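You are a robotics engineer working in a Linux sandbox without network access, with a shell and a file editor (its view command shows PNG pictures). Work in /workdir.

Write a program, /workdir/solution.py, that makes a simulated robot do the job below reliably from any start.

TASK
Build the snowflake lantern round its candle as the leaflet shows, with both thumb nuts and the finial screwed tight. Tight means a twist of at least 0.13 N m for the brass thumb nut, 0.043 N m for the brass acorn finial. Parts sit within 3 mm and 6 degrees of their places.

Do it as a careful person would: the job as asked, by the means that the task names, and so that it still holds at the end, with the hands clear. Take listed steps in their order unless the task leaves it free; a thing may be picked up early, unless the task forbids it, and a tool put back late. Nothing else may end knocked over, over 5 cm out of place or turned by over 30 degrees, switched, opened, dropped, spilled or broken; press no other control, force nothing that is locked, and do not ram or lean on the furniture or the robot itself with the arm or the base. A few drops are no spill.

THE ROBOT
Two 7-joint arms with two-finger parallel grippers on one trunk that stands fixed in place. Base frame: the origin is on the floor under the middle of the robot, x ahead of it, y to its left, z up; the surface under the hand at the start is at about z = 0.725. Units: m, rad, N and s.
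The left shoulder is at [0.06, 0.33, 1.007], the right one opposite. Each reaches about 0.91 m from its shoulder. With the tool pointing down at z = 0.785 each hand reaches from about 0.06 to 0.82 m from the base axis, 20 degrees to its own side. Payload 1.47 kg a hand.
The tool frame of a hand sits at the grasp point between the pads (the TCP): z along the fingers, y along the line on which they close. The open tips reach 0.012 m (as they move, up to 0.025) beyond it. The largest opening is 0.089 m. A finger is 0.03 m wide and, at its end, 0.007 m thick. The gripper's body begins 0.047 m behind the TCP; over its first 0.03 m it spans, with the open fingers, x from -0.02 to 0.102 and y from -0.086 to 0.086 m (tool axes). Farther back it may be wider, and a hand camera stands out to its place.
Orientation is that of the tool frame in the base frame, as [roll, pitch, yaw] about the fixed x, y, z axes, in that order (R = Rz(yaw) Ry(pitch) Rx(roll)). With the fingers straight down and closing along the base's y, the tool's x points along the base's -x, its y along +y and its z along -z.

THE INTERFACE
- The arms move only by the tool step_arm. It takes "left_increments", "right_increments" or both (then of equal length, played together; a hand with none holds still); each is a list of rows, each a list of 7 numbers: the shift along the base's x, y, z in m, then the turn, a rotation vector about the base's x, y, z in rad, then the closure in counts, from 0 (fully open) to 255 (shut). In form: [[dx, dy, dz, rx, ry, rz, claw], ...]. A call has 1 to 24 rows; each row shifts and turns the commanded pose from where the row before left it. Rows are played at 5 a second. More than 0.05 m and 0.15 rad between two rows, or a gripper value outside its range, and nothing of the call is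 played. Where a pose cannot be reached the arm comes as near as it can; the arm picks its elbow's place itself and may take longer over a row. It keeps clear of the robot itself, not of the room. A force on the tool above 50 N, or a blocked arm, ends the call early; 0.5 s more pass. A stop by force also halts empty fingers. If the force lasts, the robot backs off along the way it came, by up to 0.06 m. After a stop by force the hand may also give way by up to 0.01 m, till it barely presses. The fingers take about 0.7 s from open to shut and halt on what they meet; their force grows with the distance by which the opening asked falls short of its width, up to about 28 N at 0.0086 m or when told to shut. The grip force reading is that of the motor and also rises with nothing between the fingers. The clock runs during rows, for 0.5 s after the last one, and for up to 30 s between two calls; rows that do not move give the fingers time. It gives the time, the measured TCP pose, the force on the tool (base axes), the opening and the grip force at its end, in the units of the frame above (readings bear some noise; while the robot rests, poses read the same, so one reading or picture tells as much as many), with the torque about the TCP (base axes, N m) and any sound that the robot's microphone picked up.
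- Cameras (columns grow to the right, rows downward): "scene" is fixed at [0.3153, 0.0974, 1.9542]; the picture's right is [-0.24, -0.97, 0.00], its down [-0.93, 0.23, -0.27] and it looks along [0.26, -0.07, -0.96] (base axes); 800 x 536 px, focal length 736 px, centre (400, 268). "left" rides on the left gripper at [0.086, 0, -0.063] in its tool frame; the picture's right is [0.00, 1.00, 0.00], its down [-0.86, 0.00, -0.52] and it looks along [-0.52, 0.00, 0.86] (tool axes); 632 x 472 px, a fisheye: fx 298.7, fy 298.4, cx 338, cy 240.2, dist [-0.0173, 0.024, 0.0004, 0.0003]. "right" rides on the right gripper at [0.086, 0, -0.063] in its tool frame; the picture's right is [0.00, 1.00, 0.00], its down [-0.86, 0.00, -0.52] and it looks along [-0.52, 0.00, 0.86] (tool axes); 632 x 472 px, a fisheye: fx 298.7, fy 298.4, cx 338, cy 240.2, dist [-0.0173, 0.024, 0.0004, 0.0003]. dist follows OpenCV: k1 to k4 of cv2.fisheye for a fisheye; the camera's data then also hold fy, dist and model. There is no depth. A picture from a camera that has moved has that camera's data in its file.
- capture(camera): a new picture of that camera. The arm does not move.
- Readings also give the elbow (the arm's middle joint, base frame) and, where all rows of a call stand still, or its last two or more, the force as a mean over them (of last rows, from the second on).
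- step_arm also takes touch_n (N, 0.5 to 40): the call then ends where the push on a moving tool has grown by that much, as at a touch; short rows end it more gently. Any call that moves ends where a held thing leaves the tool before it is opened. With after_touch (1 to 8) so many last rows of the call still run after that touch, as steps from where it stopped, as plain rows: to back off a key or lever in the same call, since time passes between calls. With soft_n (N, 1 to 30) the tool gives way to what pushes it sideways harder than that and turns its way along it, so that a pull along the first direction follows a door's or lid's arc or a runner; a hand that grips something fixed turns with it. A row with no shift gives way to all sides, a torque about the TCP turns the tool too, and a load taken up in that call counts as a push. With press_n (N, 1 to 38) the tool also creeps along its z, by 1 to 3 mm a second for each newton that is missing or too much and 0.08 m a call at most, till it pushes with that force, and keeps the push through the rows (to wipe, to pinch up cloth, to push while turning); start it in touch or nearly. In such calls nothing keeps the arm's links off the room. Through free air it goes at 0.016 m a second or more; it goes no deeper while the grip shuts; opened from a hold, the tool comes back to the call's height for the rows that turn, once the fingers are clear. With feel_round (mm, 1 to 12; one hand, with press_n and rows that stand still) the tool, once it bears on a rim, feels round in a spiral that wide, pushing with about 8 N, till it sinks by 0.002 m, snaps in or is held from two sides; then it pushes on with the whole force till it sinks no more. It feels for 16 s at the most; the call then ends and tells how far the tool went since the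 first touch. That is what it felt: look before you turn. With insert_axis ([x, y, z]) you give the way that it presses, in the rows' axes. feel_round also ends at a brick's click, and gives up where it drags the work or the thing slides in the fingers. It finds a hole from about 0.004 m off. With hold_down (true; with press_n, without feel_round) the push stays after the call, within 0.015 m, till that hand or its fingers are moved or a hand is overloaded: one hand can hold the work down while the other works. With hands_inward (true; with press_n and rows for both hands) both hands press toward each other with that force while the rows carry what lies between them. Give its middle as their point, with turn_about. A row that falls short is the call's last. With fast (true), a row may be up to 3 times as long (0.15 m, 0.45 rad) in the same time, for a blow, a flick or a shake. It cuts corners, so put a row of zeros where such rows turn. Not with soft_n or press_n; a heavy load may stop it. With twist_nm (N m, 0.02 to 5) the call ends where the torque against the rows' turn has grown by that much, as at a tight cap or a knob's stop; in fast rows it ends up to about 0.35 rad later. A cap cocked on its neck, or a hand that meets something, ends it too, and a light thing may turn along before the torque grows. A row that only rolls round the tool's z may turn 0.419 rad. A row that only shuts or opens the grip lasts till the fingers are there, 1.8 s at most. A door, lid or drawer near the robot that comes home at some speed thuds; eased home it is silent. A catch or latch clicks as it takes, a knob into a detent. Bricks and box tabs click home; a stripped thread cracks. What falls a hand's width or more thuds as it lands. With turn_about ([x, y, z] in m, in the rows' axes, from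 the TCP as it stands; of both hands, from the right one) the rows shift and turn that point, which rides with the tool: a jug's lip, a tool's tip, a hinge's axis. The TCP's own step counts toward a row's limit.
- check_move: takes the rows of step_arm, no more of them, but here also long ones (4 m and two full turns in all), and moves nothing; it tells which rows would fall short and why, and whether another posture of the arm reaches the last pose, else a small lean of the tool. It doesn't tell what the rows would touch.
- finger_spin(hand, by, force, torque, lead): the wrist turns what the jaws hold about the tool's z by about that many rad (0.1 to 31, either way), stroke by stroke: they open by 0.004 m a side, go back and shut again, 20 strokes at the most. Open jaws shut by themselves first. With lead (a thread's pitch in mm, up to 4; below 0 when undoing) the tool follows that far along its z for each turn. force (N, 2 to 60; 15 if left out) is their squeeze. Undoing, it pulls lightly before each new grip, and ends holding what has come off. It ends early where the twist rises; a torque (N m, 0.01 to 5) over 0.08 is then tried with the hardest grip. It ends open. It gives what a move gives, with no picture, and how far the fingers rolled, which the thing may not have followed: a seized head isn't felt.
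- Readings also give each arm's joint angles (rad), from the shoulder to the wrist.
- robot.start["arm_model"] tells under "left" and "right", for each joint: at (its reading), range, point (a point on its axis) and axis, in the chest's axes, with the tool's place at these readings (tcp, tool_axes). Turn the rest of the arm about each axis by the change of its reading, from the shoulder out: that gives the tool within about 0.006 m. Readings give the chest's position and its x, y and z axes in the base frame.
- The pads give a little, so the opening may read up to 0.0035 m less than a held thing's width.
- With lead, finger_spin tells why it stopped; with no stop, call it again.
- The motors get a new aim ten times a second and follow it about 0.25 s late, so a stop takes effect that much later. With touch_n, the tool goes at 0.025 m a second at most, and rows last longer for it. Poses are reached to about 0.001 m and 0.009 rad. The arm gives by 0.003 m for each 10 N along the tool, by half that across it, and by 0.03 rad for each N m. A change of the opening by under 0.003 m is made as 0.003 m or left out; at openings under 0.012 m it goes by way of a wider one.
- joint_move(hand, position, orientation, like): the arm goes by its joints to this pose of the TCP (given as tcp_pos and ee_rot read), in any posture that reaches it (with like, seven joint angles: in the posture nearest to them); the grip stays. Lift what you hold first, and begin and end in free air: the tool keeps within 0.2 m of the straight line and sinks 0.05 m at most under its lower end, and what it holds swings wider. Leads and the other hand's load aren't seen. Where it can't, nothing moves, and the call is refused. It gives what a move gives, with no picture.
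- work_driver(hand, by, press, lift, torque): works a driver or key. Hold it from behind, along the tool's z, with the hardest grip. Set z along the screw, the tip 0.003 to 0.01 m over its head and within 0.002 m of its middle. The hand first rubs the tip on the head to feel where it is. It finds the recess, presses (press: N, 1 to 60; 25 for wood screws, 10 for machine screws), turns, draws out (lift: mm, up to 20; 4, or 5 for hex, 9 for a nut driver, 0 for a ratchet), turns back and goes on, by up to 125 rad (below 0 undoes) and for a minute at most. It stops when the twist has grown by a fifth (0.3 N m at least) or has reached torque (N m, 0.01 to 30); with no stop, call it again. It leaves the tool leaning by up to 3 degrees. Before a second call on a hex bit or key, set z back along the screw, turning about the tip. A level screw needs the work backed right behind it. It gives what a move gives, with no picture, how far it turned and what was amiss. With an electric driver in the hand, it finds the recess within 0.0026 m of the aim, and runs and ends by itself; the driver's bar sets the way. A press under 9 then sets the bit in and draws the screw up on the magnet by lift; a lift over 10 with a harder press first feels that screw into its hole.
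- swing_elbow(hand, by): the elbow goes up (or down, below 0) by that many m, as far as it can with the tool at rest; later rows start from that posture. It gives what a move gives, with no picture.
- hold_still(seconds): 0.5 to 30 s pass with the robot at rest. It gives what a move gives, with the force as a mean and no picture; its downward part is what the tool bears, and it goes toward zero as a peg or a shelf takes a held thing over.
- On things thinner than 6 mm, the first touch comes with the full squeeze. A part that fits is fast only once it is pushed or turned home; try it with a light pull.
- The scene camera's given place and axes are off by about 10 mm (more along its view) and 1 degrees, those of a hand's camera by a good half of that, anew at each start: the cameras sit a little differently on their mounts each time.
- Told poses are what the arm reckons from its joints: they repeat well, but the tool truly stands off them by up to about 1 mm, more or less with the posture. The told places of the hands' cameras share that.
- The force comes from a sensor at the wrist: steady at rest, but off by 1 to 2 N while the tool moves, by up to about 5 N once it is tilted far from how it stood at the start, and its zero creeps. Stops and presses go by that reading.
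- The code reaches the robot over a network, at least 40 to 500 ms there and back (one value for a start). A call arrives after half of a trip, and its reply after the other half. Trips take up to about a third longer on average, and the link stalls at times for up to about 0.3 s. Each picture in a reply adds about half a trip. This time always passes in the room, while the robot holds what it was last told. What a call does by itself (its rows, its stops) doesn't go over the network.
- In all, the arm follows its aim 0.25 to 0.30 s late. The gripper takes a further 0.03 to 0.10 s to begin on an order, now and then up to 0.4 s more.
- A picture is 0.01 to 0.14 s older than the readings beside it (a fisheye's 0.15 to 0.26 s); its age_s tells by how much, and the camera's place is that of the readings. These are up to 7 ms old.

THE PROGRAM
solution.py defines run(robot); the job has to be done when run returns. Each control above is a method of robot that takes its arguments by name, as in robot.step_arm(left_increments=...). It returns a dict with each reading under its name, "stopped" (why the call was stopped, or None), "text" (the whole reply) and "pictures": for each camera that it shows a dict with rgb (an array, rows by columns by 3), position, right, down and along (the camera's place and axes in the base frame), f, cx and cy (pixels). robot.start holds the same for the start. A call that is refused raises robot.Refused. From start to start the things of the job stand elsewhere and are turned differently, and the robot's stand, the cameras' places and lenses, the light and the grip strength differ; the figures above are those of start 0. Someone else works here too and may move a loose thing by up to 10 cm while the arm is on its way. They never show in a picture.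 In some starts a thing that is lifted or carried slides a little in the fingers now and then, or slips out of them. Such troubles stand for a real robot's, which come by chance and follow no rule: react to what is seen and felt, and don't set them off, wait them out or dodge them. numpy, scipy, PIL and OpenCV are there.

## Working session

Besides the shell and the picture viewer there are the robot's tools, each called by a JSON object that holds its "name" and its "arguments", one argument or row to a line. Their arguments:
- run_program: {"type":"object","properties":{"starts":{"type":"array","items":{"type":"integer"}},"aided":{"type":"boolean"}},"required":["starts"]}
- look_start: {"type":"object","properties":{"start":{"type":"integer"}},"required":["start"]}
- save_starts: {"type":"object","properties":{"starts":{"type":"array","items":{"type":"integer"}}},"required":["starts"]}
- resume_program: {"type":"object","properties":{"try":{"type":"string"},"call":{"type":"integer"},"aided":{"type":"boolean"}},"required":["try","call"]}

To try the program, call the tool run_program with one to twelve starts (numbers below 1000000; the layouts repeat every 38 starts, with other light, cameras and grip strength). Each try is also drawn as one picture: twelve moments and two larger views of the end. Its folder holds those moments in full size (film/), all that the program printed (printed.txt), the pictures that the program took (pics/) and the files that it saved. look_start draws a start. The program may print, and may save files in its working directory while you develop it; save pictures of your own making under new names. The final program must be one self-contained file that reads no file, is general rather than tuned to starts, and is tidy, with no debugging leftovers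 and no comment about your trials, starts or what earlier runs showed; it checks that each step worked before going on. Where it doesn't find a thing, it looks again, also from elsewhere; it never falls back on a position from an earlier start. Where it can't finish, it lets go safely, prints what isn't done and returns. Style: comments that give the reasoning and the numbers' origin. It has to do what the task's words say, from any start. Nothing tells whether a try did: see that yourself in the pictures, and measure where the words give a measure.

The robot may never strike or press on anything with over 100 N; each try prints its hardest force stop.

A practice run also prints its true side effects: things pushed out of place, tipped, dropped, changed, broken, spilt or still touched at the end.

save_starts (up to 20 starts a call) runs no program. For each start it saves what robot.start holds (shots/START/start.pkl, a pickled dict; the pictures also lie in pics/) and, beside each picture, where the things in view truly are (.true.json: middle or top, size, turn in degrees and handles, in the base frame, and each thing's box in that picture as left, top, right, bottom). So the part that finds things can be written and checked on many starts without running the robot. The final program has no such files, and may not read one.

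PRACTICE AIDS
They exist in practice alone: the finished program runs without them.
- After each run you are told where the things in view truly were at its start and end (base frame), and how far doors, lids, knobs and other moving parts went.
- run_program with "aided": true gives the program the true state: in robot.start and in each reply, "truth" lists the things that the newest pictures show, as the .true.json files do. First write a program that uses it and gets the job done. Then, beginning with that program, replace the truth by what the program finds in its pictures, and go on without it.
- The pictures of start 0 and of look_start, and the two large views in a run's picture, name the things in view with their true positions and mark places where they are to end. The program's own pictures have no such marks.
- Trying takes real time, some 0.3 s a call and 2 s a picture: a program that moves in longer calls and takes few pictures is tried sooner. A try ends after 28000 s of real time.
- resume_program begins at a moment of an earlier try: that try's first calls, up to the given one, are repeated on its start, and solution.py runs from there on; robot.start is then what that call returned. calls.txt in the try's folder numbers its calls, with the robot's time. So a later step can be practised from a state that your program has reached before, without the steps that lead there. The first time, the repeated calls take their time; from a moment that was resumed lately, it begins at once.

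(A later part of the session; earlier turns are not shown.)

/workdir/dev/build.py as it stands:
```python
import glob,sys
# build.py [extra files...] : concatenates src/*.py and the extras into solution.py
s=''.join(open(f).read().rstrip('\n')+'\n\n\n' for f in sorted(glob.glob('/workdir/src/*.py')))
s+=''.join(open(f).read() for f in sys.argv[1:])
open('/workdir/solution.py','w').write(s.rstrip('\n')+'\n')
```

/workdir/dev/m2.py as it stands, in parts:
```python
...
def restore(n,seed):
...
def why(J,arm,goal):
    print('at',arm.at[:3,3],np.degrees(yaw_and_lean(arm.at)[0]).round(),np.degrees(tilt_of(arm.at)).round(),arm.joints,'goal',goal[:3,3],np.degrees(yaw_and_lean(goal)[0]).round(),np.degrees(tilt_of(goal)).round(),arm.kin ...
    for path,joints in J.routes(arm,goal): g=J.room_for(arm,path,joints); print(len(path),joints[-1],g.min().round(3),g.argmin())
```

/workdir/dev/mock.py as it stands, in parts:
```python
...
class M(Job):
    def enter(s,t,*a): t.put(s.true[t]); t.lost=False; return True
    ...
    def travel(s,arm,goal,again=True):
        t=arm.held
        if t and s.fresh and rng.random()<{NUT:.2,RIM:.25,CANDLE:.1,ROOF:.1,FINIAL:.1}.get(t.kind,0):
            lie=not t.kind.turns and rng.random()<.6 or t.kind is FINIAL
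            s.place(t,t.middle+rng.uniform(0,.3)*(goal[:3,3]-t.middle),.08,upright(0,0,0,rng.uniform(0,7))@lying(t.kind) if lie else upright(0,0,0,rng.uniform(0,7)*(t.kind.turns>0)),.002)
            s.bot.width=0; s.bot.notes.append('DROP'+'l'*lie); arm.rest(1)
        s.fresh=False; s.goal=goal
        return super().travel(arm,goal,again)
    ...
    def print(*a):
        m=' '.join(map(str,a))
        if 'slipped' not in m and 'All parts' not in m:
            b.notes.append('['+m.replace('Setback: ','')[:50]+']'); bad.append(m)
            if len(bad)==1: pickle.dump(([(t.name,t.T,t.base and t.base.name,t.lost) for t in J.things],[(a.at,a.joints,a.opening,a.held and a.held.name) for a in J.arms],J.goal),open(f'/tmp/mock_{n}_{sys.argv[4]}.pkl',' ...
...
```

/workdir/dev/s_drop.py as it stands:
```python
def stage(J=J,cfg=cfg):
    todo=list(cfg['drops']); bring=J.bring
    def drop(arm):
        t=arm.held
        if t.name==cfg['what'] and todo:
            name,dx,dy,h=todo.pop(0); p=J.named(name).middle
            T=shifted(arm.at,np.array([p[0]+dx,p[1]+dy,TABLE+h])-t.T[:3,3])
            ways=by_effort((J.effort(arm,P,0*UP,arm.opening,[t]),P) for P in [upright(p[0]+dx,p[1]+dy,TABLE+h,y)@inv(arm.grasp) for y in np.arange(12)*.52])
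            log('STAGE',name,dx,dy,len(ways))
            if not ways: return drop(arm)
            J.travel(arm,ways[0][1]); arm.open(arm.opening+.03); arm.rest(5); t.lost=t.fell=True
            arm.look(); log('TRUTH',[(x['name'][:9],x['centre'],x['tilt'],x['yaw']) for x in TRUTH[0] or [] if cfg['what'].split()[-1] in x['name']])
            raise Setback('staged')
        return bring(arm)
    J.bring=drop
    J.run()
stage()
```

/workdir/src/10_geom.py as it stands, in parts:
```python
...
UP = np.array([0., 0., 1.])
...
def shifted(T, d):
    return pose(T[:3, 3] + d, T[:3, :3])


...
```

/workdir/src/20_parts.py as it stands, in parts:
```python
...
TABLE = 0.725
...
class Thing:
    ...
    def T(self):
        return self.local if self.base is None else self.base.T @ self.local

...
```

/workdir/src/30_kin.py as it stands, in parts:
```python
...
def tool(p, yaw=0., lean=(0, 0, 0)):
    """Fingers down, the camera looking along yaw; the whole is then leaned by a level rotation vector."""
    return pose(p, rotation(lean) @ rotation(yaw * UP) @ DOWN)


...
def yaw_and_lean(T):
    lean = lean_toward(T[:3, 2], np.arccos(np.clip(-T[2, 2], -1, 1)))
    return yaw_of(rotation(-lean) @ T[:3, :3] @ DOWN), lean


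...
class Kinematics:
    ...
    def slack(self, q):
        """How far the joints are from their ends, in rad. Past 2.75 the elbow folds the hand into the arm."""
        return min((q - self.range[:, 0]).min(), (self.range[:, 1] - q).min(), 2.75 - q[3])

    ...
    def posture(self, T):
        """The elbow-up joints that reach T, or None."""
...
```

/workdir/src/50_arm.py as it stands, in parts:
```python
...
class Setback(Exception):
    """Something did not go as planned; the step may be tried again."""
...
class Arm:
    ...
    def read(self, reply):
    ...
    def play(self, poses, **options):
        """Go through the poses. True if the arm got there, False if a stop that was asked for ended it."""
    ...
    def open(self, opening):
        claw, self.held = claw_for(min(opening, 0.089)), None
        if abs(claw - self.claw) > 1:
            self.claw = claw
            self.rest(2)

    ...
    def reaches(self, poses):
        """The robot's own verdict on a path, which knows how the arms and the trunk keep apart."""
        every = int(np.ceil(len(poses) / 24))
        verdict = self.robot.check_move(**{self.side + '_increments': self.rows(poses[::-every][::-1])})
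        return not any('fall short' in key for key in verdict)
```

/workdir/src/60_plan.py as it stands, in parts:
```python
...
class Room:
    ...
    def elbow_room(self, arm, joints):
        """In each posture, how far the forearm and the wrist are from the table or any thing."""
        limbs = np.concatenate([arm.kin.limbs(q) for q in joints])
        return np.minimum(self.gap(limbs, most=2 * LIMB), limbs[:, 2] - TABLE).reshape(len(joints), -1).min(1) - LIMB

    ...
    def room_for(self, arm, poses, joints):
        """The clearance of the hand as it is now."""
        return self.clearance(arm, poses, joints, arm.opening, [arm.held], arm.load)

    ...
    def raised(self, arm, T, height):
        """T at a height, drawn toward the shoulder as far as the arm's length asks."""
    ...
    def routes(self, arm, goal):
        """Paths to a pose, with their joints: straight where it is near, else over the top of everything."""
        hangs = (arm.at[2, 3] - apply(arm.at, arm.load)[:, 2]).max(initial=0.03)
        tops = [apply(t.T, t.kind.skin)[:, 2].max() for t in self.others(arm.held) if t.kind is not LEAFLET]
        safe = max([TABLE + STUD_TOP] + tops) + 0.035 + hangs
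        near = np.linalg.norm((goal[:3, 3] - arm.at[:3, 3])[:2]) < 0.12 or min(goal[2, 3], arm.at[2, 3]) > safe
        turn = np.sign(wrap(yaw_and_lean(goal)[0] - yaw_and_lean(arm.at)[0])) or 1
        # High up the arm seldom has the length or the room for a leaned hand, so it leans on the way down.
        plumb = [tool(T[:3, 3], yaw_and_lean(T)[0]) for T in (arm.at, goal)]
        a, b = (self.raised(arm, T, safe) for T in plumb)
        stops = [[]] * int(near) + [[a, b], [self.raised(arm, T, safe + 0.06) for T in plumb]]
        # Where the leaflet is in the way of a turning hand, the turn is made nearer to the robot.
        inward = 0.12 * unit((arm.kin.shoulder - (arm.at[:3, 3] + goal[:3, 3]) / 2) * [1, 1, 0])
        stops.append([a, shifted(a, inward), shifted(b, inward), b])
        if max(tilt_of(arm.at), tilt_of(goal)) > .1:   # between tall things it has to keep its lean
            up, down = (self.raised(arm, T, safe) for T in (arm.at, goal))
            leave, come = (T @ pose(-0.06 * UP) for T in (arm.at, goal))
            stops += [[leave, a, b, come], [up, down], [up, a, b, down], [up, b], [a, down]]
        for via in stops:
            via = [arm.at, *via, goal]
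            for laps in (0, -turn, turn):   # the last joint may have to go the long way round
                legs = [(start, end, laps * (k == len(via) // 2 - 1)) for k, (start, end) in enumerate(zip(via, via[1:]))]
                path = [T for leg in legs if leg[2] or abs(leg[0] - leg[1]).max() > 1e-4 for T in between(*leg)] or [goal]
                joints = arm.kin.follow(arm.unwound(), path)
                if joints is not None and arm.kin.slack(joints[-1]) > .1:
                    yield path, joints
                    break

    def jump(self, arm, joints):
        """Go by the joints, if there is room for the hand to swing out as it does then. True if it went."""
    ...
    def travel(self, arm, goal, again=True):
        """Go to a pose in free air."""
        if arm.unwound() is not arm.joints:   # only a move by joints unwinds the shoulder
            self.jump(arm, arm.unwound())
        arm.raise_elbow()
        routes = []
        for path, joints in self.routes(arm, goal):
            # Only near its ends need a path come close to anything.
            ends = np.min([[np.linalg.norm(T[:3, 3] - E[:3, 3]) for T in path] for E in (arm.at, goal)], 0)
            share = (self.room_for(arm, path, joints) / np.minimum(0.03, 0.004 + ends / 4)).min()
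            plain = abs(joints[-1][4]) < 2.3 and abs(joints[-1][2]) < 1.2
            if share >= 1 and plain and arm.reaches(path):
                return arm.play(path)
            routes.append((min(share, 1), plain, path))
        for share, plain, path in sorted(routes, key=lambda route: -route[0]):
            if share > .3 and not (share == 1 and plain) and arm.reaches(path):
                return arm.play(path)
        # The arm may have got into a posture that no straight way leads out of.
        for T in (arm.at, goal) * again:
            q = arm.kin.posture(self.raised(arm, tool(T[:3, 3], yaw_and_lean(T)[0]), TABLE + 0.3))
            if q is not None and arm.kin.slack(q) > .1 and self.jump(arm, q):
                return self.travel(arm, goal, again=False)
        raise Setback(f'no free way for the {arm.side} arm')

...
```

```bash
cd /workdir; cat > dev/t34.py <<'E'
exec(open('/workdir/dev/m2.py').read())
J,goal=restore(19,5)
for a in J.arms: print(a.side,a.held and a.held.name,a.at[:3,3],a.joints)
a=J.arms[1]; why(J,a,goal); print(J.room_for(a,[a.at],[a.joints]), J.elbow_room(a,[a.joints]))
for t in J.things: print(t.name,t.middle)
q=a.kin.posture(goal); print(J.elbow_room(a,[q]),J.room_for(a,[goal],[q]))
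E
python dev/t34.py
```

```text
left None [0.36 0.55 1.06] [-0.393 -0.372 -0.198  2.135 -0.073  1.372  1.64 ]
right candle [ 0.693 -0.015  0.857] [ 0.272  1.09   0.492  0.748 -0.441  1.377 -0.903]
at [ 0.693 -0.015  0.857] -94.0 0.0 [ 0.272  1.09   0.492  0.748 -0.441  1.377 -0.903] goal [ 0.568 -0.046  0.996] -151.0 0.0 [0.51  0.371 0.    1.472 0.    1.298 0.004]
14 [ 0.143  0.406  0.467  1.469 -0.185  1.311  0.119] 0.005 2
16 [ 0.144  0.405  0.466  1.469 -0.184  1.311  0.119] 0.005 1
21 [-0.003  0.445  0.665  1.465 -0.277  1.327  0.175] 0.005 2
[0.025] [0.063]
frame [ 0.568 -0.046  0.798]
leaflet [ 0.88  -0.046  0.86 ]
rim [ 0.641 -0.25   0.731]
holder [0.638 0.152 0.739]
roof [0.727 0.39  0.756]
candle [ 0.693 -0.015  0.817]
finial [0.511 0.389 0.736]
nut [ 0.38  -0.344  0.732]
other nut [ 0.432 -0.211  0.732]
pane [0.566 0.158 0.793]
pane [0.614 0.154 0.793]
pane [0.662 0.151 0.793]
pane [0.71  0.147 0.793]
[0.063] [0.043]
```

```bash
cd /workdir; python - <<'E'
def sub(f,a,b):
    s=open(f).read(); assert s.count(a)==1,(f,a,s.count(a)); open(f,'w').write(s.replace(a,b))
f='src/60_plan.py'
sub(f,'''        stops.append([a, shifted(a, inward), shifted(b, inward), b])
''','''        stops.append([a, shifted(a, inward), shifted(b, inward), b])
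        # Behind the lantern, a stretched arm has to rise as steeply as its length allows.
        rise, sink = ([self.raised(arm, T, (1 - t) * T[2, 3] + t * safe) for t in (.3, .6)] for T in (arm.at, goal))
        stops.append([*rise, a, b, *sink[::-1]])
''')
sub(f,'''        for share, plain, path in sorted(routes, key=lambda route: -route[0]):
            if share > .3 and not (share == 1 and plain) and arm.reaches(path):
                return arm.play(path)
''','''        for share, plain, path in sorted(routes, key=lambda route: -route[0]):
            if share > (.3 if again else .1) and not (share == 1 and plain) and arm.reaches(path):
                if arm.play(path) if share > .3 else arm.play(path, touch_n=6):   # a narrow way is felt along
                    return
                raise Setback(f'the {arm.side} hand touched something on its way')
''')
sub(f,'''                return self.travel(arm, goal, again=False)
        raise Setback(f'no free way for the {arm.side} arm')''','''                break
        if not again:
            raise Setback(f'no free way for the {arm.side} arm')
        self.travel(arm, goal, again=False)''')
E
sed -n '/def travel/,/def back_away/p' src/60_plan.py; python dev/t34.py | head -9;  python dev/mock.py 19 20 1 5 v v; python dev/mock.py 13 14 1 5 v v
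```

```text
    def travel(self, arm, goal, again=True):
        """Go to a pose in free air."""
        if arm.unwound() is not arm.joints:   # only a move by joints unwinds the shoulder
            self.jump(arm, arm.unwound())
        arm.raise_elbow()
        routes = []
        for path, joints in self.routes(arm, goal):
            # Only near its ends need a path come close to anything.
            ends = np.min([[np.linalg.norm(T[:3, 3] - E[:3, 3]) for T in path] for E in (arm.at, goal)], 0)
            share = (self.room_for(arm, path, joints) / np.minimum(0.03, 0.004 + ends / 4)).min()
            plain = abs(joints[-1][4]) < 2.3 and abs(joints[-1][2]) < 1.2
            if share >= 1 and plain and arm.reaches(path):
                return arm.play(path)
            routes.append((min(share, 1), plain, path))
        for share, plain, path in sorted(routes, key=lambda route: -route[0]):
            if share > (.3 if again else .1) and not (share == 1 and plain) and arm.reaches(path):
                if arm.play(path) if share > .3 else arm.play(path, touch_n=6):   # a narrow way is felt along
                    return
                raise Setback(f'the {arm.side} hand touched something on its way')
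        # The arm may have got into a posture that no straight way leads out of.
        for T in (arm.at, goal) * again:
            q = arm.kin.posture(self.raised(arm, tool(T[:3, 3], yaw_and_lean(T)[0]), TABLE + 0.3))
            if q is not None and arm.kin.slack(q) > .1 and self.jump(arm, q):
                break
        if not again:
            raise Setback(f'no free way for the {arm.side} arm')
        self.travel(arm, goal, again=False)

    def back_away(self, arm):
left None [0.36 0.55 1.06] [-0.393 -0.372 -0.198  2.135 -0.073  1.372  1.64 ]
right candle [ 0.693 -0.015  0.857] [ 0.272  1.09   0.492  0.748 -0.441  1.377 -0.903]
at [ 0.693 -0.015  0.857] -94.0 0.0 [ 0.272  1.09   0.492  0.748 -0.441  1.377 -0.903] goal [ 0.568 -0.046  0.996] -151.0 0.0 [0.51  0.371 0.    1.472 0.    1.298 0.004]
14 [ 0.143  0.406  0.467  1.469 -0.185  1.311  0.119] 0.005 2
16 [ 0.144  0.405  0.466  1.469 -0.184  1.311  0.119] 0.005 1
21 [-0.003  0.445  0.665  1.465 -0.277  1.327  0.175] 0.005 2
17 [ 0.143  0.405  0.467  1.469 -0.185  1.311  0.119] 0.005 3
[0.025] [0.063]
frame [ 0.568 -0.046  0.798]
19 ok 24s m-candle canL17 canR panL panL panL11 panR rimR othL INV m-nut nutL17 nutL17 nutL INV nutL52 nutL17 nutL othR52 J m-other nut othL45 othL45 othR rooL J finL31 m-finial finR finR J
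13 ok 27s fraL m-candle canR canR panL panL panL panL rimR m-nut nutR nutR17 nutL [a move is out of the reach of the left arm] nutL INV othR17 m-other nut othR othR nutL52 nutR17 nutR m-roof rooL17 rooL17 rooL finL17 finR
```

```bash
cd /workdir; python - <<'E'
def sub(f,a,b):
    s=open(f).read(); assert s.count(a)==1,(f,a,s.count(a)); open(f,'w').write(s.replace(a,b))
f='src/60_plan.py'
sub(f,'''        # Behind the lantern, a stretched arm has to rise as steeply as its length allows.
        rise, sink = ([self.raised(arm, T, (1 - t) * T[2, 3] + t * safe) for t in (.3, .6)] for T in (arm.at, goal))
        stops.append([*rise, a, b, *sink[::-1]])
''','''        # A stretched arm can't rise straight up; behind the lantern it may have to swerve as it does.
        for aside in np.outer((.35, -.35, .7, -.7), np.cross(UP, inward)):
            stops.append([self.raised(arm, shifted(T, aside), safe) for T in plumb])
''')
sub(f,'''                if arm.play(path) if share > .3 else arm.play(path, touch_n=6):   # a narrow way is felt along
                    return
                raise Setback(f'the {arm.side} hand touched something on its way')
''','''                if not (arm.play(path) if share > .3 else arm.play(path, touch_n=6)):   # a narrow way is felt along
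                    raise Setback(f'the {arm.side} hand touched something on its way')
                return True
''')
sub(f,'''        for T in (arm.at, goal) * again:
            q = arm.kin.posture(self.raised(arm, tool(T[:3, 3], yaw_and_lean(T)[0]), TABLE + 0.3))
            if q is not None and arm.kin.slack(q) > .1 and self.jump(arm, q):
                break
        if not again:
            raise Setback(f'no free way for the {arm.side} arm')
        self.travel(arm, goal, again=False)''','''        for T in (arm.at, goal):
            q = arm.kin.posture(self.raised(arm, tool(T[:3, 3], yaw_and_lean(T)[0]), TABLE + 0.3))
            if q is not None and arm.kin.slack(q) > .1 and self.jump(arm, q):
                break
        return self.travel(arm, goal, again=False)''')
sub(f,'''        # The arm may have got into a posture''','''        if not again:
            raise Setback(f'no free way for the {arm.side} arm')
        # The arm may have got into a posture''')
E
python dev/t34.py | head -12; echo "dict(run='032_start25',call=212,built=['pane'],until='nut',script='s_drop.py',what='rim',drops=[('nut',.055,0,.19),('frame',-.02,-.13,.2),('other nut',0,0,.19),('frame',.02,-.03,.21)])" > dev/res.txt; python dev/build.py dev/trace.py dev/resume.py
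```

```text
left None [0.36 0.55 1.06] [-0.393 -0.372 -0.198  2.135 -0.073  1.372  1.64 ]
right candle [ 0.693 -0.015  0.857] [ 0.272  1.09   0.492  0.748 -0.441  1.377 -0.903]
at [ 0.693 -0.015  0.857] -94.0 0.0 [ 0.272  1.09   0.492  0.748 -0.441  1.377 -0.903] goal [ 0.568 -0.046  0.996] -151.0 0.0 [0.51  0.371 0.    1.472 0.    1.298 0.004]
14 [ 0.143  0.406  0.467  1.469 -0.185  1.311  0.119] 0.005 2
16 [ 0.144  0.405  0.466  1.469 -0.184  1.311  0.119] 0.005 1
21 [-0.003  0.445  0.665  1.465 -0.277  1.327  0.175] 0.005 2
15 [ 0.133  0.408  0.48   1.469 -0.191  1.312  0.122] 0.001 2
15 [ 0.153  0.403  0.454  1.469 -0.179  1.31   0.115] 0.02 0
16 [ 0.125  0.409  0.491  1.469 -0.195  1.312  0.125] 0.001 2
16 [ 0.163  0.401  0.44   1.469 -0.173  1.309  0.112] 0.018 2
[0.025] [0.063]
frame [ 0.568 -0.046  0.798]
```

{"name": "resume_program", "arguments": {
  "try": "032_start25",
  "call": 212,
  "aided": true
}}

```text
start 25: the program ran to its end; ended at 2395 s after 1071 calls; force stops 0; side effects: lantern rim was dropped, not set down; picture: runs/034_start25/film.png
truly, at the start (base frame, m): red lantern frame middle [0.528, -0.025, 0.81], turned -80.0 degrees; cream church candle middle [0.559, -0.254, 0.772], turned -122.0 degrees; snowflake pane middle [0.571, 0.178, 0.793], turned -90.0 degrees; snowflake pane middle [0.619, 0.178, 0.793], turned -90.0 degrees; snowflake pane middle [0.663, 0.177, 0.793], turned -90.0 degrees; snowflake pane middle [0.711, 0.177, 0.793], turned -90.0 degrees; red top rim middle [0.721, -0.389, 0.731], turned 171.0 degrees; green lantern roof middle [0.681, 0.418, 0.761], turned -15.0 degrees; brass thumb nut middle [0.651, 0.074, 0.732], turned -47.0 degrees; brass thumb nut middle [0.57, -0.157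, 0.732], turned -102.0 degrees; brass acorn finial middle [0.46, 0.28, 0.737], turned 175.0 degrees; pane holder middle [0.641, 0.177, 0.739], turned -90.0 degrees
truly, at the end (base frame, m): red lantern frame middle [0.529, -0.026, 0.81], turned -79.0 degrees; cream church candle middle [0.529, -0.025, 0.785], turned -90.0 degrees; snowflake pane middle [0.518, 0.03, 0.807], turned -169.0 degrees; snowflake pane middle [0.474, -0.036, 0.807], turned -79.0 degrees; snowflake pane middle [0.583, -0.016, 0.807], turned 101.0 degrees; snowflake pane middle [0.539, -0.08, 0.807], turned 11.0 degrees; red top rim middle [0.549, -0.055, 0.877], turned -61.0 degrees; green lantern roof middle [0.681, 0.418, 0.761], turned -15.0 degrees; brass thumb nut middle [0.651, 0.074, 0.732], turned -47.0 degrees; brass acorn finial middle [0.46, 0.28, 0.737], turned 175.0 degrees
```

```bash
cd /workdir; cat > dev/sh.sh <<'E'
#!/bin/bash
# short log
grep -h -E 'STAGE|TRUTH|PRINT|take |= enter.* '$2' |= see .* '$2' |put_down|inspect|Trace|Error|END|touch|hard' /workdir/runs/$1*/log.txt | grep -v STOP | cut -c8-${3:-190}
E
bash dev/sh.sh 034 rim
```

```text
c212   take right rim <0.7296 -0.3383 0.7519 y-8.4 t0.0>
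c219    = see 0.0030 rim <0.7211 -0.3901 0.7250 y-8.4 t0.0> ttilt 0 err [0.1, -1.1, 0.0] yaw 0.6 
c221    = see 0.0005 rim <0.7209 -0.3898 0.7250 y-8.4 t0.0> ttilt 0 err [-0.1, -0.8, 0.0] yaw 0.6 
c226   = take True op 0.0307 
c226   STAGE nut 0.055 0 11
c231   TRUTH [('red top r', [0.636, -0.164, 0.739], 6, -173.0)]
c231  PRINT Setback: staged
c257   = enter True rim <0.6375 -0.1647 0.7314 y7.5 t6.0> ttilt 6 err [2.1, -0.5, -1.6] yaw 0.5 
c308   take right rim <0.5857 -0.1714 0.7639 y-82.5 t6.0>
c315    = see 0.0022 rim <0.6364 -0.1654 0.7327 y7.2 t6.2> ttilt 6 err [1.1, -1.3, -0.3] yaw 0.2 
c317    = see 0.0020 rim <0.6360 -0.1637 0.7329 y7.3 t5.8> ttilt 6 err [0.6, 0.4, -0.1] yaw 0.3 
c324   = take True op 0.0307 
c324   put_down right <0.6155 -0.3199 0.7515 y90.0 t0.2>
c333   take right rim <0.6161 -0.3207 0.7519 y-89.7 t0.0>
c338    = see 0.0010 rim <0.5609 -0.3202 0.7250 y-179.5 t0.0> ttilt 0 err [0.9, -1.2, 0.0] yaw 0.5 
c340    = see 0.0007 rim <0.5610 -0.3197 0.7250 y-179.6 t0.0> ttilt 0 err [1.0, -0.7, 0.0] yaw 0.4 
c345   = take True op 0.0307 
c345   STAGE frame -0.02 -0.13 10
c350   TRUTH [('red top r', [0.508, -0.175, 0.743], 8, 3.0)]
c350  PRINT Setback: staged
c376   = enter True rim <0.5095 -0.1746 0.7361 y-177.0 t8.7> ttilt 8 err [1.4, -0.5, -1.0] yaw -0.0 
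c427   take right rim <0.5642 -0.1727 0.7643 y-87.0 t1.4>
c434    = see 0.0020 rim <0.5086 -0.1749 0.7372 y-177.2 t8.3> ttilt 8 err [0.5, -0.8, 0.2] yaw -0.2 
c436    = see 0.0006 rim <0.5087 -0.1745 0.7371 y-177.1 t8.2> ttilt 8 err [0.5, -0.3, 0.1] yaw -0.1 
c450   = take True op 0.0307 
c450   put_down right <0.4496 -0.3451 0.7526 y-120.0 t8.6>
c457   take left rim <0.3519 -0.2936 0.7519 y-119.9 t0.0>
c466    = see 0.0008 rim <0.3999 -0.3207 0.7250 y150.0 t0.0> ttilt 0 err [-0.1, 0.3, 0.0] yaw -0.0 
c468    = see 0.0004 rim <0.3998 -0.3205 0.7250 y150.1 t0.0> ttilt 0 err [-0.2, 0.5, 0.0] yaw 0.1 
c473   = take True op 0.0312 
c473   STAGE other nut 0 0 9
c479   TRUTH [('red top r', [0.658, 0.062, 0.752], 16, -61.0)]
c479  PRINT Setback: staged
c508   = enter True rim <0.6589 0.0645 0.7445 y119.5 t15.0> ttilt 16 err [1.4, 1.0, -1.7] yaw 0.5 
c508   take left rim <0.6356 0.1050 0.7846 y29.5 t14.8>
c515    = see 0.0040 rim <0.6576 0.0642 0.7473 y119.4 t15.2> ttilt 16 err [0.2, 0.7, 1.1] yaw 0.4 
c517    = see 0.0008 rim <0.6572 0.0644 0.7466 y119.5 t15.2> ttilt 16 err [-0.2, 0.9, 0.4] yaw 0.5 
c531   = take True op 0.0307 
c531   put_down left <0.4010 -0.2646 0.7514 y0.0 t2.4>
c538   take left rim <0.4011 -0.2649 0.7519 y179.8 t0.0>
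c542    = see 0.0002 rim <0.4010 -0.3201 0.7250 y89.8 t0.0> ttilt 0 err [-0.0, -0.1, 0.0] yaw -0.2 
c544    = see 0.0003 rim <0.4009 -0.3199 0.7250 y89.8 t0.0> ttilt 0 err [-0.1, 0.1, 0.0] yaw -0.2 
c553   = take True op 0.0307 
c553   STAGE frame 0.02 -0.03 11
c559   TRUTH [('red top r', [0.549, -0.055, 0.877], 0, -61.0)]
c559  PRINT Setback: staged
c586   = enter True rim <0.5582 -0.0721 0.8318 y119.6 t40.6> ttilt 0 err [7.4, -13.7, -40.6] yaw 0.6 
c638   inspect rim
c648    = enter True rim <0.5880 -0.1108 0.8071 y74.1 t85.1> ttilt 0 err [36.0, -50.7, -69.4] yaw -44.9 
c648  PRINT Setback: no way to bring the rim to its place
c672   = enter True rim <0.5590 -0.0740 0.8300 y119.9 t43.6> ttilt 0 err [8.0, -15.4, -42.7] yaw 0.9 
c725   inspect rim
c737    = enter True rim <0.5862 -0.1090 0.8089 y77.0 t84.2> ttilt 0 err [34.3, -48.8, -67.5] yaw -42.0 
c737  PRINT Setback: no way to bring the rim to its place
c762   = enter True rim <0.5754 -0.1076 0.8145 y132.5 t79.5> ttilt 0 err [23.7, -47.4, -61.4] yaw 13.5 
c815   inspect rim
c828    = enter True rim <0.5805 -0.1021 0.8098 y104.7 t76.6> ttilt 0 err [28.5, -42.1, -65.8] yaw -14.3 
c828  PRINT Setback: no way to bring the rim to its place
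c853   = enter True rim <0.5585 -0.0724 0.8320 y119.5 t41.5> ttilt 0 err [7.6, -13.9, -40.5] yaw 0.5 
c906   inspect rim
c918    = enter False rim <0.5585 -0.0724 0.8320 y119.5 t41.5> ttilt 0 err [7.6, -13.9, -40.5] yaw 0.5 
c918  PRINT Setback: no way to bring the rim to its place
c943   = enter True rim <0.5585 -0.0724 0.8315 y119.6 t41.6> ttilt 0 err [7.6, -13.9, -41.1] yaw 0.6 
c996   inspect rim
c1009   = enter True rim <0.5888 -0.0931 0.8073 y-151.9 t84.5> ttilt 0 err [42.7, -43.3, -70.3] yaw -0.9 
c1009   = enter True rim <0.5866 -0.1104 0.8092 y77.6 t85.0> ttilt 0 err [34.6, -50.3, -67.3] yaw -41.4 
c1009 PRINT Setback: no way to bring the rim to its place
c1033  = enter True rim <0.5756 -0.1079 0.8137 y131.8 t79.4> ttilt 0 err [23.9, -47.6, -62.2] yaw 12.8 
c1086  inspect rim
c1099   = enter True rim <0.5798 -0.1015 0.8119 y104.5 t76.5> ttilt 0 err [27.8, -41.5, -63.7] yaw -14.5 
c1099 PRINT Setback: no way to bring the rim to its place
c1123  = enter True rim <0.5756 -0.1074 0.8142 y130.6 t79.3> ttilt 0 err [23.9, -47.2, -61.7] yaw 11.6 
c1176  inspect rim
c1188   = enter True rim <0.5801 -0.1020 0.8114 y104.1 t76.9> ttilt 0 err [28.1, -42.0, -64.3] yaw -14.9 
c1188 PRINT Setback: no way to bring the rim to its place
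c1214  = enter True rim <0.5590 -0.0751 0.8299 y120.6 t44.9> ttilt 0 err [8.0, -16.3, -42.9] yaw 1.6 
c1269  inspect rim
c1281   = enter True rim <0.5809 -0.0994 0.8140 y-111.1 t85.8> ttilt 0 err [35.0, -49.5, -63.5] yaw 39.9 
c1281 PRINT Setback: no way to bring the rim to its place
c1283 PRINT Not built in: rim, nut, other nut, roof, finial
c1283 END
```

```bash
cd /workdir && wc -l src/*.py && cat src/10_geom.py src/20_parts.py
```

```text
   148 src/10_geom.py
   151 src/20_parts.py
   105 src/30_kin.py
   213 src/40_vision.py
   206 src/45_find.py
   142 src/50_arm.py
   169 src/60_plan.py
   339 src/65_grips.py
   142 src/70_watch.py
   330 src/80_job.py
  1945 total
from collections import Counter
from contextlib import suppress
from functools import lru_cache
from itertools import cycle, product

import cv2
import numpy as np
from scipy import ndimage
from scipy.spatial.transform import Rotation

MM = 1e-3
UP = np.array([0., 0., 1.])


# ---------------------------------------------------------------- poses (4 x 4 matrices)

def unit(v):
    return v / np.maximum(np.linalg.norm(v, axis=-1, keepdims=True), 1e-12)


def wrap(angle, period=2 * np.pi):
    return (angle + period / 2) % period - period / 2


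def rotation(vector):
    return Rotation.from_rotvec(np.asarray(vector, float)).as_matrix()


def rotvec(R):
    return Rotation.from_matrix(R[:3, :3]).as_rotvec()


def turn_onto(a, b):
    """The least turn that takes one unit vector onto another."""
    return rotation(unit(np.cross(a, b)) * np.arccos(np.clip(a @ b, -1, 1)))


def pose(p=(0, 0, 0), R=None):
    T = np.eye(4)
    T[:3, 3] = p
    if R is not None:
        T[:3, :3] = R
    return T


def upright(x, y, z, yaw=0.):
    return pose((x, y, z), rotation(yaw * UP))


def nudge(d):
    """The pose of a shift d[:3] and a turn d[3:]."""
    return pose(d[:3], rotation(d[3:]))


def inv(T):
    return pose(-T[:3, :3].T @ T[:3, 3], T[:3, :3].T)


def apply(T, points):
    return np.asarray(points, float) @ T[:3, :3].T + T[:3, 3]


def shifted(T, d):
    return pose(T[:3, 3] + d, T[:3, :3])


def yaw_of(T):
    return np.arctan2(T[1, 0], T[0, 0])


def tilt_of(T):
    return np.arccos(np.clip(abs(T[2, 2]), 0, 1))


def heading(angle):
    return np.array([np.cos(angle), np.sin(angle), 0.])


# ---------------------------------------------------------------- shapes

def box(x0, x1, y0, y1, z0, z1):
    """A convex solid is a pair of like polygons, bottom and top. Sizes are given in mm."""
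    ring = [(x0, y0), (x1, y0), (x1, y1), (x0, y1)]
    return np.array([[(x, y, z) for x, y in ring] for z in (z0, z1)], float) * MM


def lathe(profile, at=(0, 0), sides=20):
    """Solids of a (radius, height) profile in mm; with four sides the radius is the half width."""
    a = (np.arange(sides) + .5) * 2 * np.pi / sides
    grow = 2 ** .5 if sides == 4 else 2 / (1 + np.cos(np.pi / sides))
    rings = [np.c_[at[0] + r * grow * np.cos(a), at[1] + r * grow * np.sin(a), np.full(sides, z)] * MM
             for r, z in profile]
    return [np.array(pair) for pair in zip(rings, rings[1:]) if pair[1][0, 2] > pair[0][0, 2]]


def fourfold(*solids):
    return [s @ rotation(k * np.pi / 2 * UP).T for k in range(4) for s in solids]


class Shape:
    """A union of convex solids, with points strewn along their edges."""

    def __init__(self, solids, spacing=3 * MM, counts=None):
        self.solids, self.planes, edges = solids, [], []
        for low, top in solids:
            k, middle = len(low), (low.mean(0) + top.mean(0)) / 2
            faces = [(low[i], np.cross(top[(i + 1) % k] - low[i], top[i] - low[(i + 1) % k])) for i in range(k)]
            faces += [(ring[0], np.cross(ring[1] - ring[0], ring[2] - ring[1])) for ring in (low, top)]
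            normals = [unit(n) * np.sign(n @ (p - middle)) for p, n in faces]
            self.planes.append(np.array([[*n, n @ p] for n, (p, _) in zip(normals, faces)]))
            for i in range(k):
                j = (i + 1) % k
                edges += [(low[i], low[j], normals[i], normals[k]), (top[i], top[j], normals[i], normals[k + 1]),
                          (low[j], top[j], normals[i], normals[j])]
        a, b, n1, n2 = map(np.array, zip(*edges))
        if counts is None:
            counts = np.maximum(1, np.round(np.linalg.norm(b - a, axis=1) / spacing)).astype(int)
        self.counts = counts
        e = np.repeat(np.arange(len(a)), counts)
        t = np.concatenate([(np.arange(n) + .5) / n for n in counts])
        self.points = a[e] + t[:, None] * (b - a)[e]
        self.along, self.n1, self.n2 = unit(b - a)[e], n1[e], n2[e]
        owner = np.repeat(np.arange(len(solids)), [3 * s.shape[1] for s in solids])[e]
        self.hulls = [np.r_[solid.reshape(-1, 3), self.points[owner == k][::4]] for k, solid in enumerate(solids)]

    def depth(self, eye, points):
        """Where the rays from eye through the points first meet the shape (1 = at the point, inf = never)."""
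        rays, first = points - eye, np.full(len(points), np.inf)
        for planes in self.planes:
            speed = rays @ planes[:, :3].T
            t = (planes[:, 3] - planes[:, :3] @ eye) / np.where(abs(speed) < 1e-12, 1e-12, speed)
            enter, leave = np.where(speed < 0, t, -np.inf).max(1), np.where(speed >= 0, t, np.inf).min(1)
            first = np.where((enter < leave) & (leave > 0), np.minimum(first, enter), first)
        return first

    def outline(self, eye):
        """The points that stand against the background as seen from eye, and the way out at each."""
        rays = self.points - eye
        i = np.flatnonzero((rays * self.n1).sum(1) * (rays * self.n2).sum(1) < 0)
        out = unit(np.cross(self.along[i], rays[i]))
        out *= np.sign((out * (self.n1[i] + self.n2[i])).sum(1))[:, None]
        pixel = np.linalg.norm(rays[i], axis=1, keepdims=True) / 300
        free = np.ones(len(i), bool)
        for gap in (.5, 3.):
            free &= np.isinf(self.depth(eye, self.points[i] + gap * pixel * out))
        return i[free], out[free]


# ---------------------------------------------------------------- the hand's shape

def finger_reach(opening):
    """How far the tips stand beyond the TCP: they swing on 54 mm links (found by touching the table)."""
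    return np.sqrt(0.05415 ** 2 - (opening / 2 - 0.00937) ** 2) - 0.02845


def both_fingers(opening, *solids):
    """Solids given from the inner edge of a finger's tip, placed on both fingers."""
    return [(s + [0, opening / 2, finger_reach(opening)]) * [1, side, 1] for side in (1, -1) for s in solids]


@lru_cache
def finger_tips(opening):
    """Pad, plate and rib of the fingers, as the hand's camera sees them."""
    return Shape(both_fingers(opening, box(-14.4, 13.4, 0, 1.2, -37, -2.53), box(-16, 16.1, 1.2, 7.02, -38, -3.55),
                              box(-8.1, 8.2, 7.02, 13.93, -38, -12.68)), spacing=1.5 * MM)


@lru_cache
def hand_cover(opening):
    """What the fingers and their links hide from the camera, with a margin."""
    return Shape(both_fingers(opening, box(-17, 17, -1, 9, -30, 0), box(-17, 17, -1, 15, -62, -20),
                              box(-22, 22, 2, 45, -85, -45)), spacing=1.)


def skin(solids, spacing=14 * MM):
    """Points all over the boxes that bound some solids."""
    points = []
    for solid in solids:
        low, high = solid.min((0, 1)), solid.max((0, 1))
        axes = [np.linspace(a, b, 1 + int(np.ceil((b - a) / spacing))) for a, b in zip(low, high)]
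        grid = np.stack(np.meshgrid(*axes), -1).reshape(-1, 3)
        points.append(grid[((grid == low) | (grid == high)).any(1)])
    return np.concatenate(points)


@lru_cache
def hand_skin(opening):
    """The whole hand, measured in pictures of the other hand: fingers, links, body, camera, stalk, cable box."""
    wide = 53 + 33 * opening / 0.089
    return skin(both_fingers(opening, box(-15.5, 15.5, 0, 7.3, -12, 0), box(-15.5, 15.5, 0, 14.5, -38, -12),
                             box(-16, 16, 0, 30, -58, -38))
                + [box(-16, 16, -wide, wide, -80, -36 - 20 * opening / 0.089), box(-25, 35, -53, 53, -120, -47),
                   box(-40, 40, -50, 50, -200, -120), box(75, 110, -16, 16, -100, -63),
                   box(35, 80, -6, 6, -125, -90), box(-57, -25, -20, 20, -120, -80)])


# ---------------------------------------------------------------- the parts
# All sizes were measured in the hands' pictures and by touch. A part's origin is the middle of its foot.

TABLE = 0.725


def ring(radius, z, n=8):
    return np.array([radius * heading(a) + z * UP for a in np.arange(n) * 2 * np.pi / n]) * MM


class Kind:
    """turns: how often the outline repeats round z (0: it is round). core: points that lie in it however it is
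    turned. halo: points that lie beside it. hold: the width between the fingers, the height at which they take it
    and how far their tips go past that. extra: solids that are in the way, but not of its colour."""

    def __init__(self, colour, solids, turns, core, halo, hold=(0, 0, 0), spacing=3, extra=()):
        self.colour, self.shape, self.turns = colour, Shape(solids, spacing * MM), turns
        self.core, self.halo = np.vstack(core), np.vstack(halo)
        self.width, self.held_at, self.depth = np.array(hold) * MM
        self.blocks = np.array([(s.min((0, 1)), s.max((0, 1))) for s in [*solids, *extra]])
        self.skin, self.height = skin([*solids, *extra]), self.shape.points[:, 2].max()
        self.radius = np.linalg.norm(self.shape.points[:, :2], axis=1).max()


BASE_TOP, SEAT_FLOOR, POST_TOP, STUD_TOP = 20 * MM, 13 * MM, 146 * MM, 170 * MM
POST_AT = 56 * MM    # posts, studs, the rim's holes and the panes' grooves lie this far from the middle, each way
BAR_AT = 55.4 * MM   # and the middles of the rim's bars this far
SLOTS, SLOT_FLOOR = np.array([-72, -24, 24, 72]) * MM, 6 * MM   # along the holder's y
ROOF_PLUG, ROOF_STUD = 8.1 * MM, 72 * MM
THREAD = 6 * MM      # a nut or the finial drops over its stud till this much is left to be screwed

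STUDS = [box(53, 59, 53, 59, 146, 170), box(-59, -53, -59, -53, 146, 170)]
FRAME = Kind('red', [box(-74, 74, -74, 74, 2.3, 20)]
             + fourfold(box(47.2, 65, 47.2, 65, 20, 146), box(58, 65.3, -47, 47, 20, 29.2)),
             4, [ring(0, 20, 1), ring(25, 20, 4), ring(60, 20)], [ring(125, 0)], (18, 125, 15), 4, STUDS)
RIM = Kind('red', fourfold(box(40, 70.8, -70.8, 70.8, .4, 12)), 4, [ring(63, 11)], [ring(20, 0, 4), ring(118, 0, 4)],
           (31, 6.5, 5))
CAGE = Kind('red', FRAME.shape.solids + [solid + POST_TOP * UP for solid in RIM.shape.solids], 4,
            [ring(63, 157)], [ring(135, 0)], spacing=4, extra=STUDS)   # the frame once the rim is on it
HOLDER = Kind('wood', [box(-65.6, 65.6, -99.5, 99.5, 3, 28)], 2, [ring(0, 28, 1), ring(55, 28)], [ring(135, 0)])
PANE = Kind('glass', [box(-51.5, 51.5, -1.5, 1.5, 0, 124)], 2, [ring(0, 60, 1)], [ring(70, 60)], (3, 110, 14))
CANDLE = Kind('cream', lathe([(25, 3), (25, 93)], sides=32), 0, [ring(12, z, 3) for z in (15, 50, 85)],
              [ring(45, 45)], (50, 75, 11))
ROOF = Kind('green', lathe([(38.8, 0), (38.8, 8.1), (46.1, 8.1), (46.1, 11.9), (18, 38), (18, 58.4), (14.4, 61.4)],
                           sides=4), 4, [ring(32, 18), ring(10, 48, 4)], [ring(85, 5)], (36, 49, 9), 2,
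            extra=[box(-3, 3, -3, 3, 61, 72)])
NUT = Kind('brass', lathe([(10.35, 0), (10.35, 14.2)]), 0, [ring(6, 7, 5)], [ring(24, 7)], (20.8, 8.7, 6), 1.5)
FINIAL = Kind('brass', lathe([(9.8, 0), (9.8, 13), (7.5, 13), (11.5, 19.1), (11, 26.5), (1, 38.3)]), 0,
              [ring(6, 11, 5)], [ring(30, 11)], (22.9, 22, 10), 1.5)


def on_leaflet(*places):
    """Points given by how far right of the sheet's middle and how far up it they are; it leans back by 26 degrees."""
    return [np.array([(-96.5 + .438 * up, -right, .9 * up) for right, up in places]) * MM]


# The leaflet is only an obstacle. It is known by its red drawings and by the blank paper between them.
LEAFLET = Kind('red', [np.array([box(-96.5 + .487 * z, 96.5 - .2 * z, -210, 210, z, z)[0] for z in (low, low + 10)])
                       for low in range(0, 270, 10)], 1,
               on_leaflet((-148, 207), (-48, 207), (47, 207), (145, 205), (-146, 118), (-48, 118), (-95, 28),
                          (73, 50), (133, 50), (103, 19), (103, 82)),
               on_leaflet((-170, 50), (-30, 50), (35, 50), (175, 50), (145, 145), (-98, 150), (0, 150), (-98, 230),
                          (0, 230), (97, 230), (103, 50)), spacing=20)


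class Thing:
    """A thing and its pose. What stands in the holder or sits in the lantern has that as its base, and goes with it."""

    def __init__(self, name, kind, T, base=None):
        self.name, self.kind = name, kind
        self.lost = base is None   # until it has been seen, its pose means nothing
        self.fell, self.failed_grips, self.rolled = False, [], 0.   # rolled: how far it has been screwed
        self.put(T, base)

    def put(self, T, base=None):
        self.base, self.local = base, T if base is None else inv(base.T) @ T

    @property
    def T(self):
        return self.local if self.base is None else self.base.T @ self.local

    @property
    def middle(self):
        return apply(self.T, self.kind.height / 2 * UP)

    @property
    def lies(self):
        return not self.kind.turns and tilt_of(self.T) > 1

    @property
    def inverted(self):
        """A nut's ends look alike, but only one of them takes the thread. Which is up is a guess till it is tried."""
        return self.kind is NUT and self.T[2, 2] < 0 and not self.lies

    @property
    def askew(self):
        """After a fall the rim or the roof may lean on something, or lie on top of it."""
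        return self.kind in (RIM, ROOF) and (self.T[2, 2] < .9995 or self.T[2, 3] > TABLE + 2 * MM)

    def distance(self, points):
        """From each point to the boxes that bound the thing."""
        local, blocks = apply(inv(self.T), points)[:, None], self.kind.blocks
        return np.linalg.norm(np.maximum(np.maximum(blocks[:, 0] - local, local - blocks[:, 1]), 0), axis=2).min(1)
```

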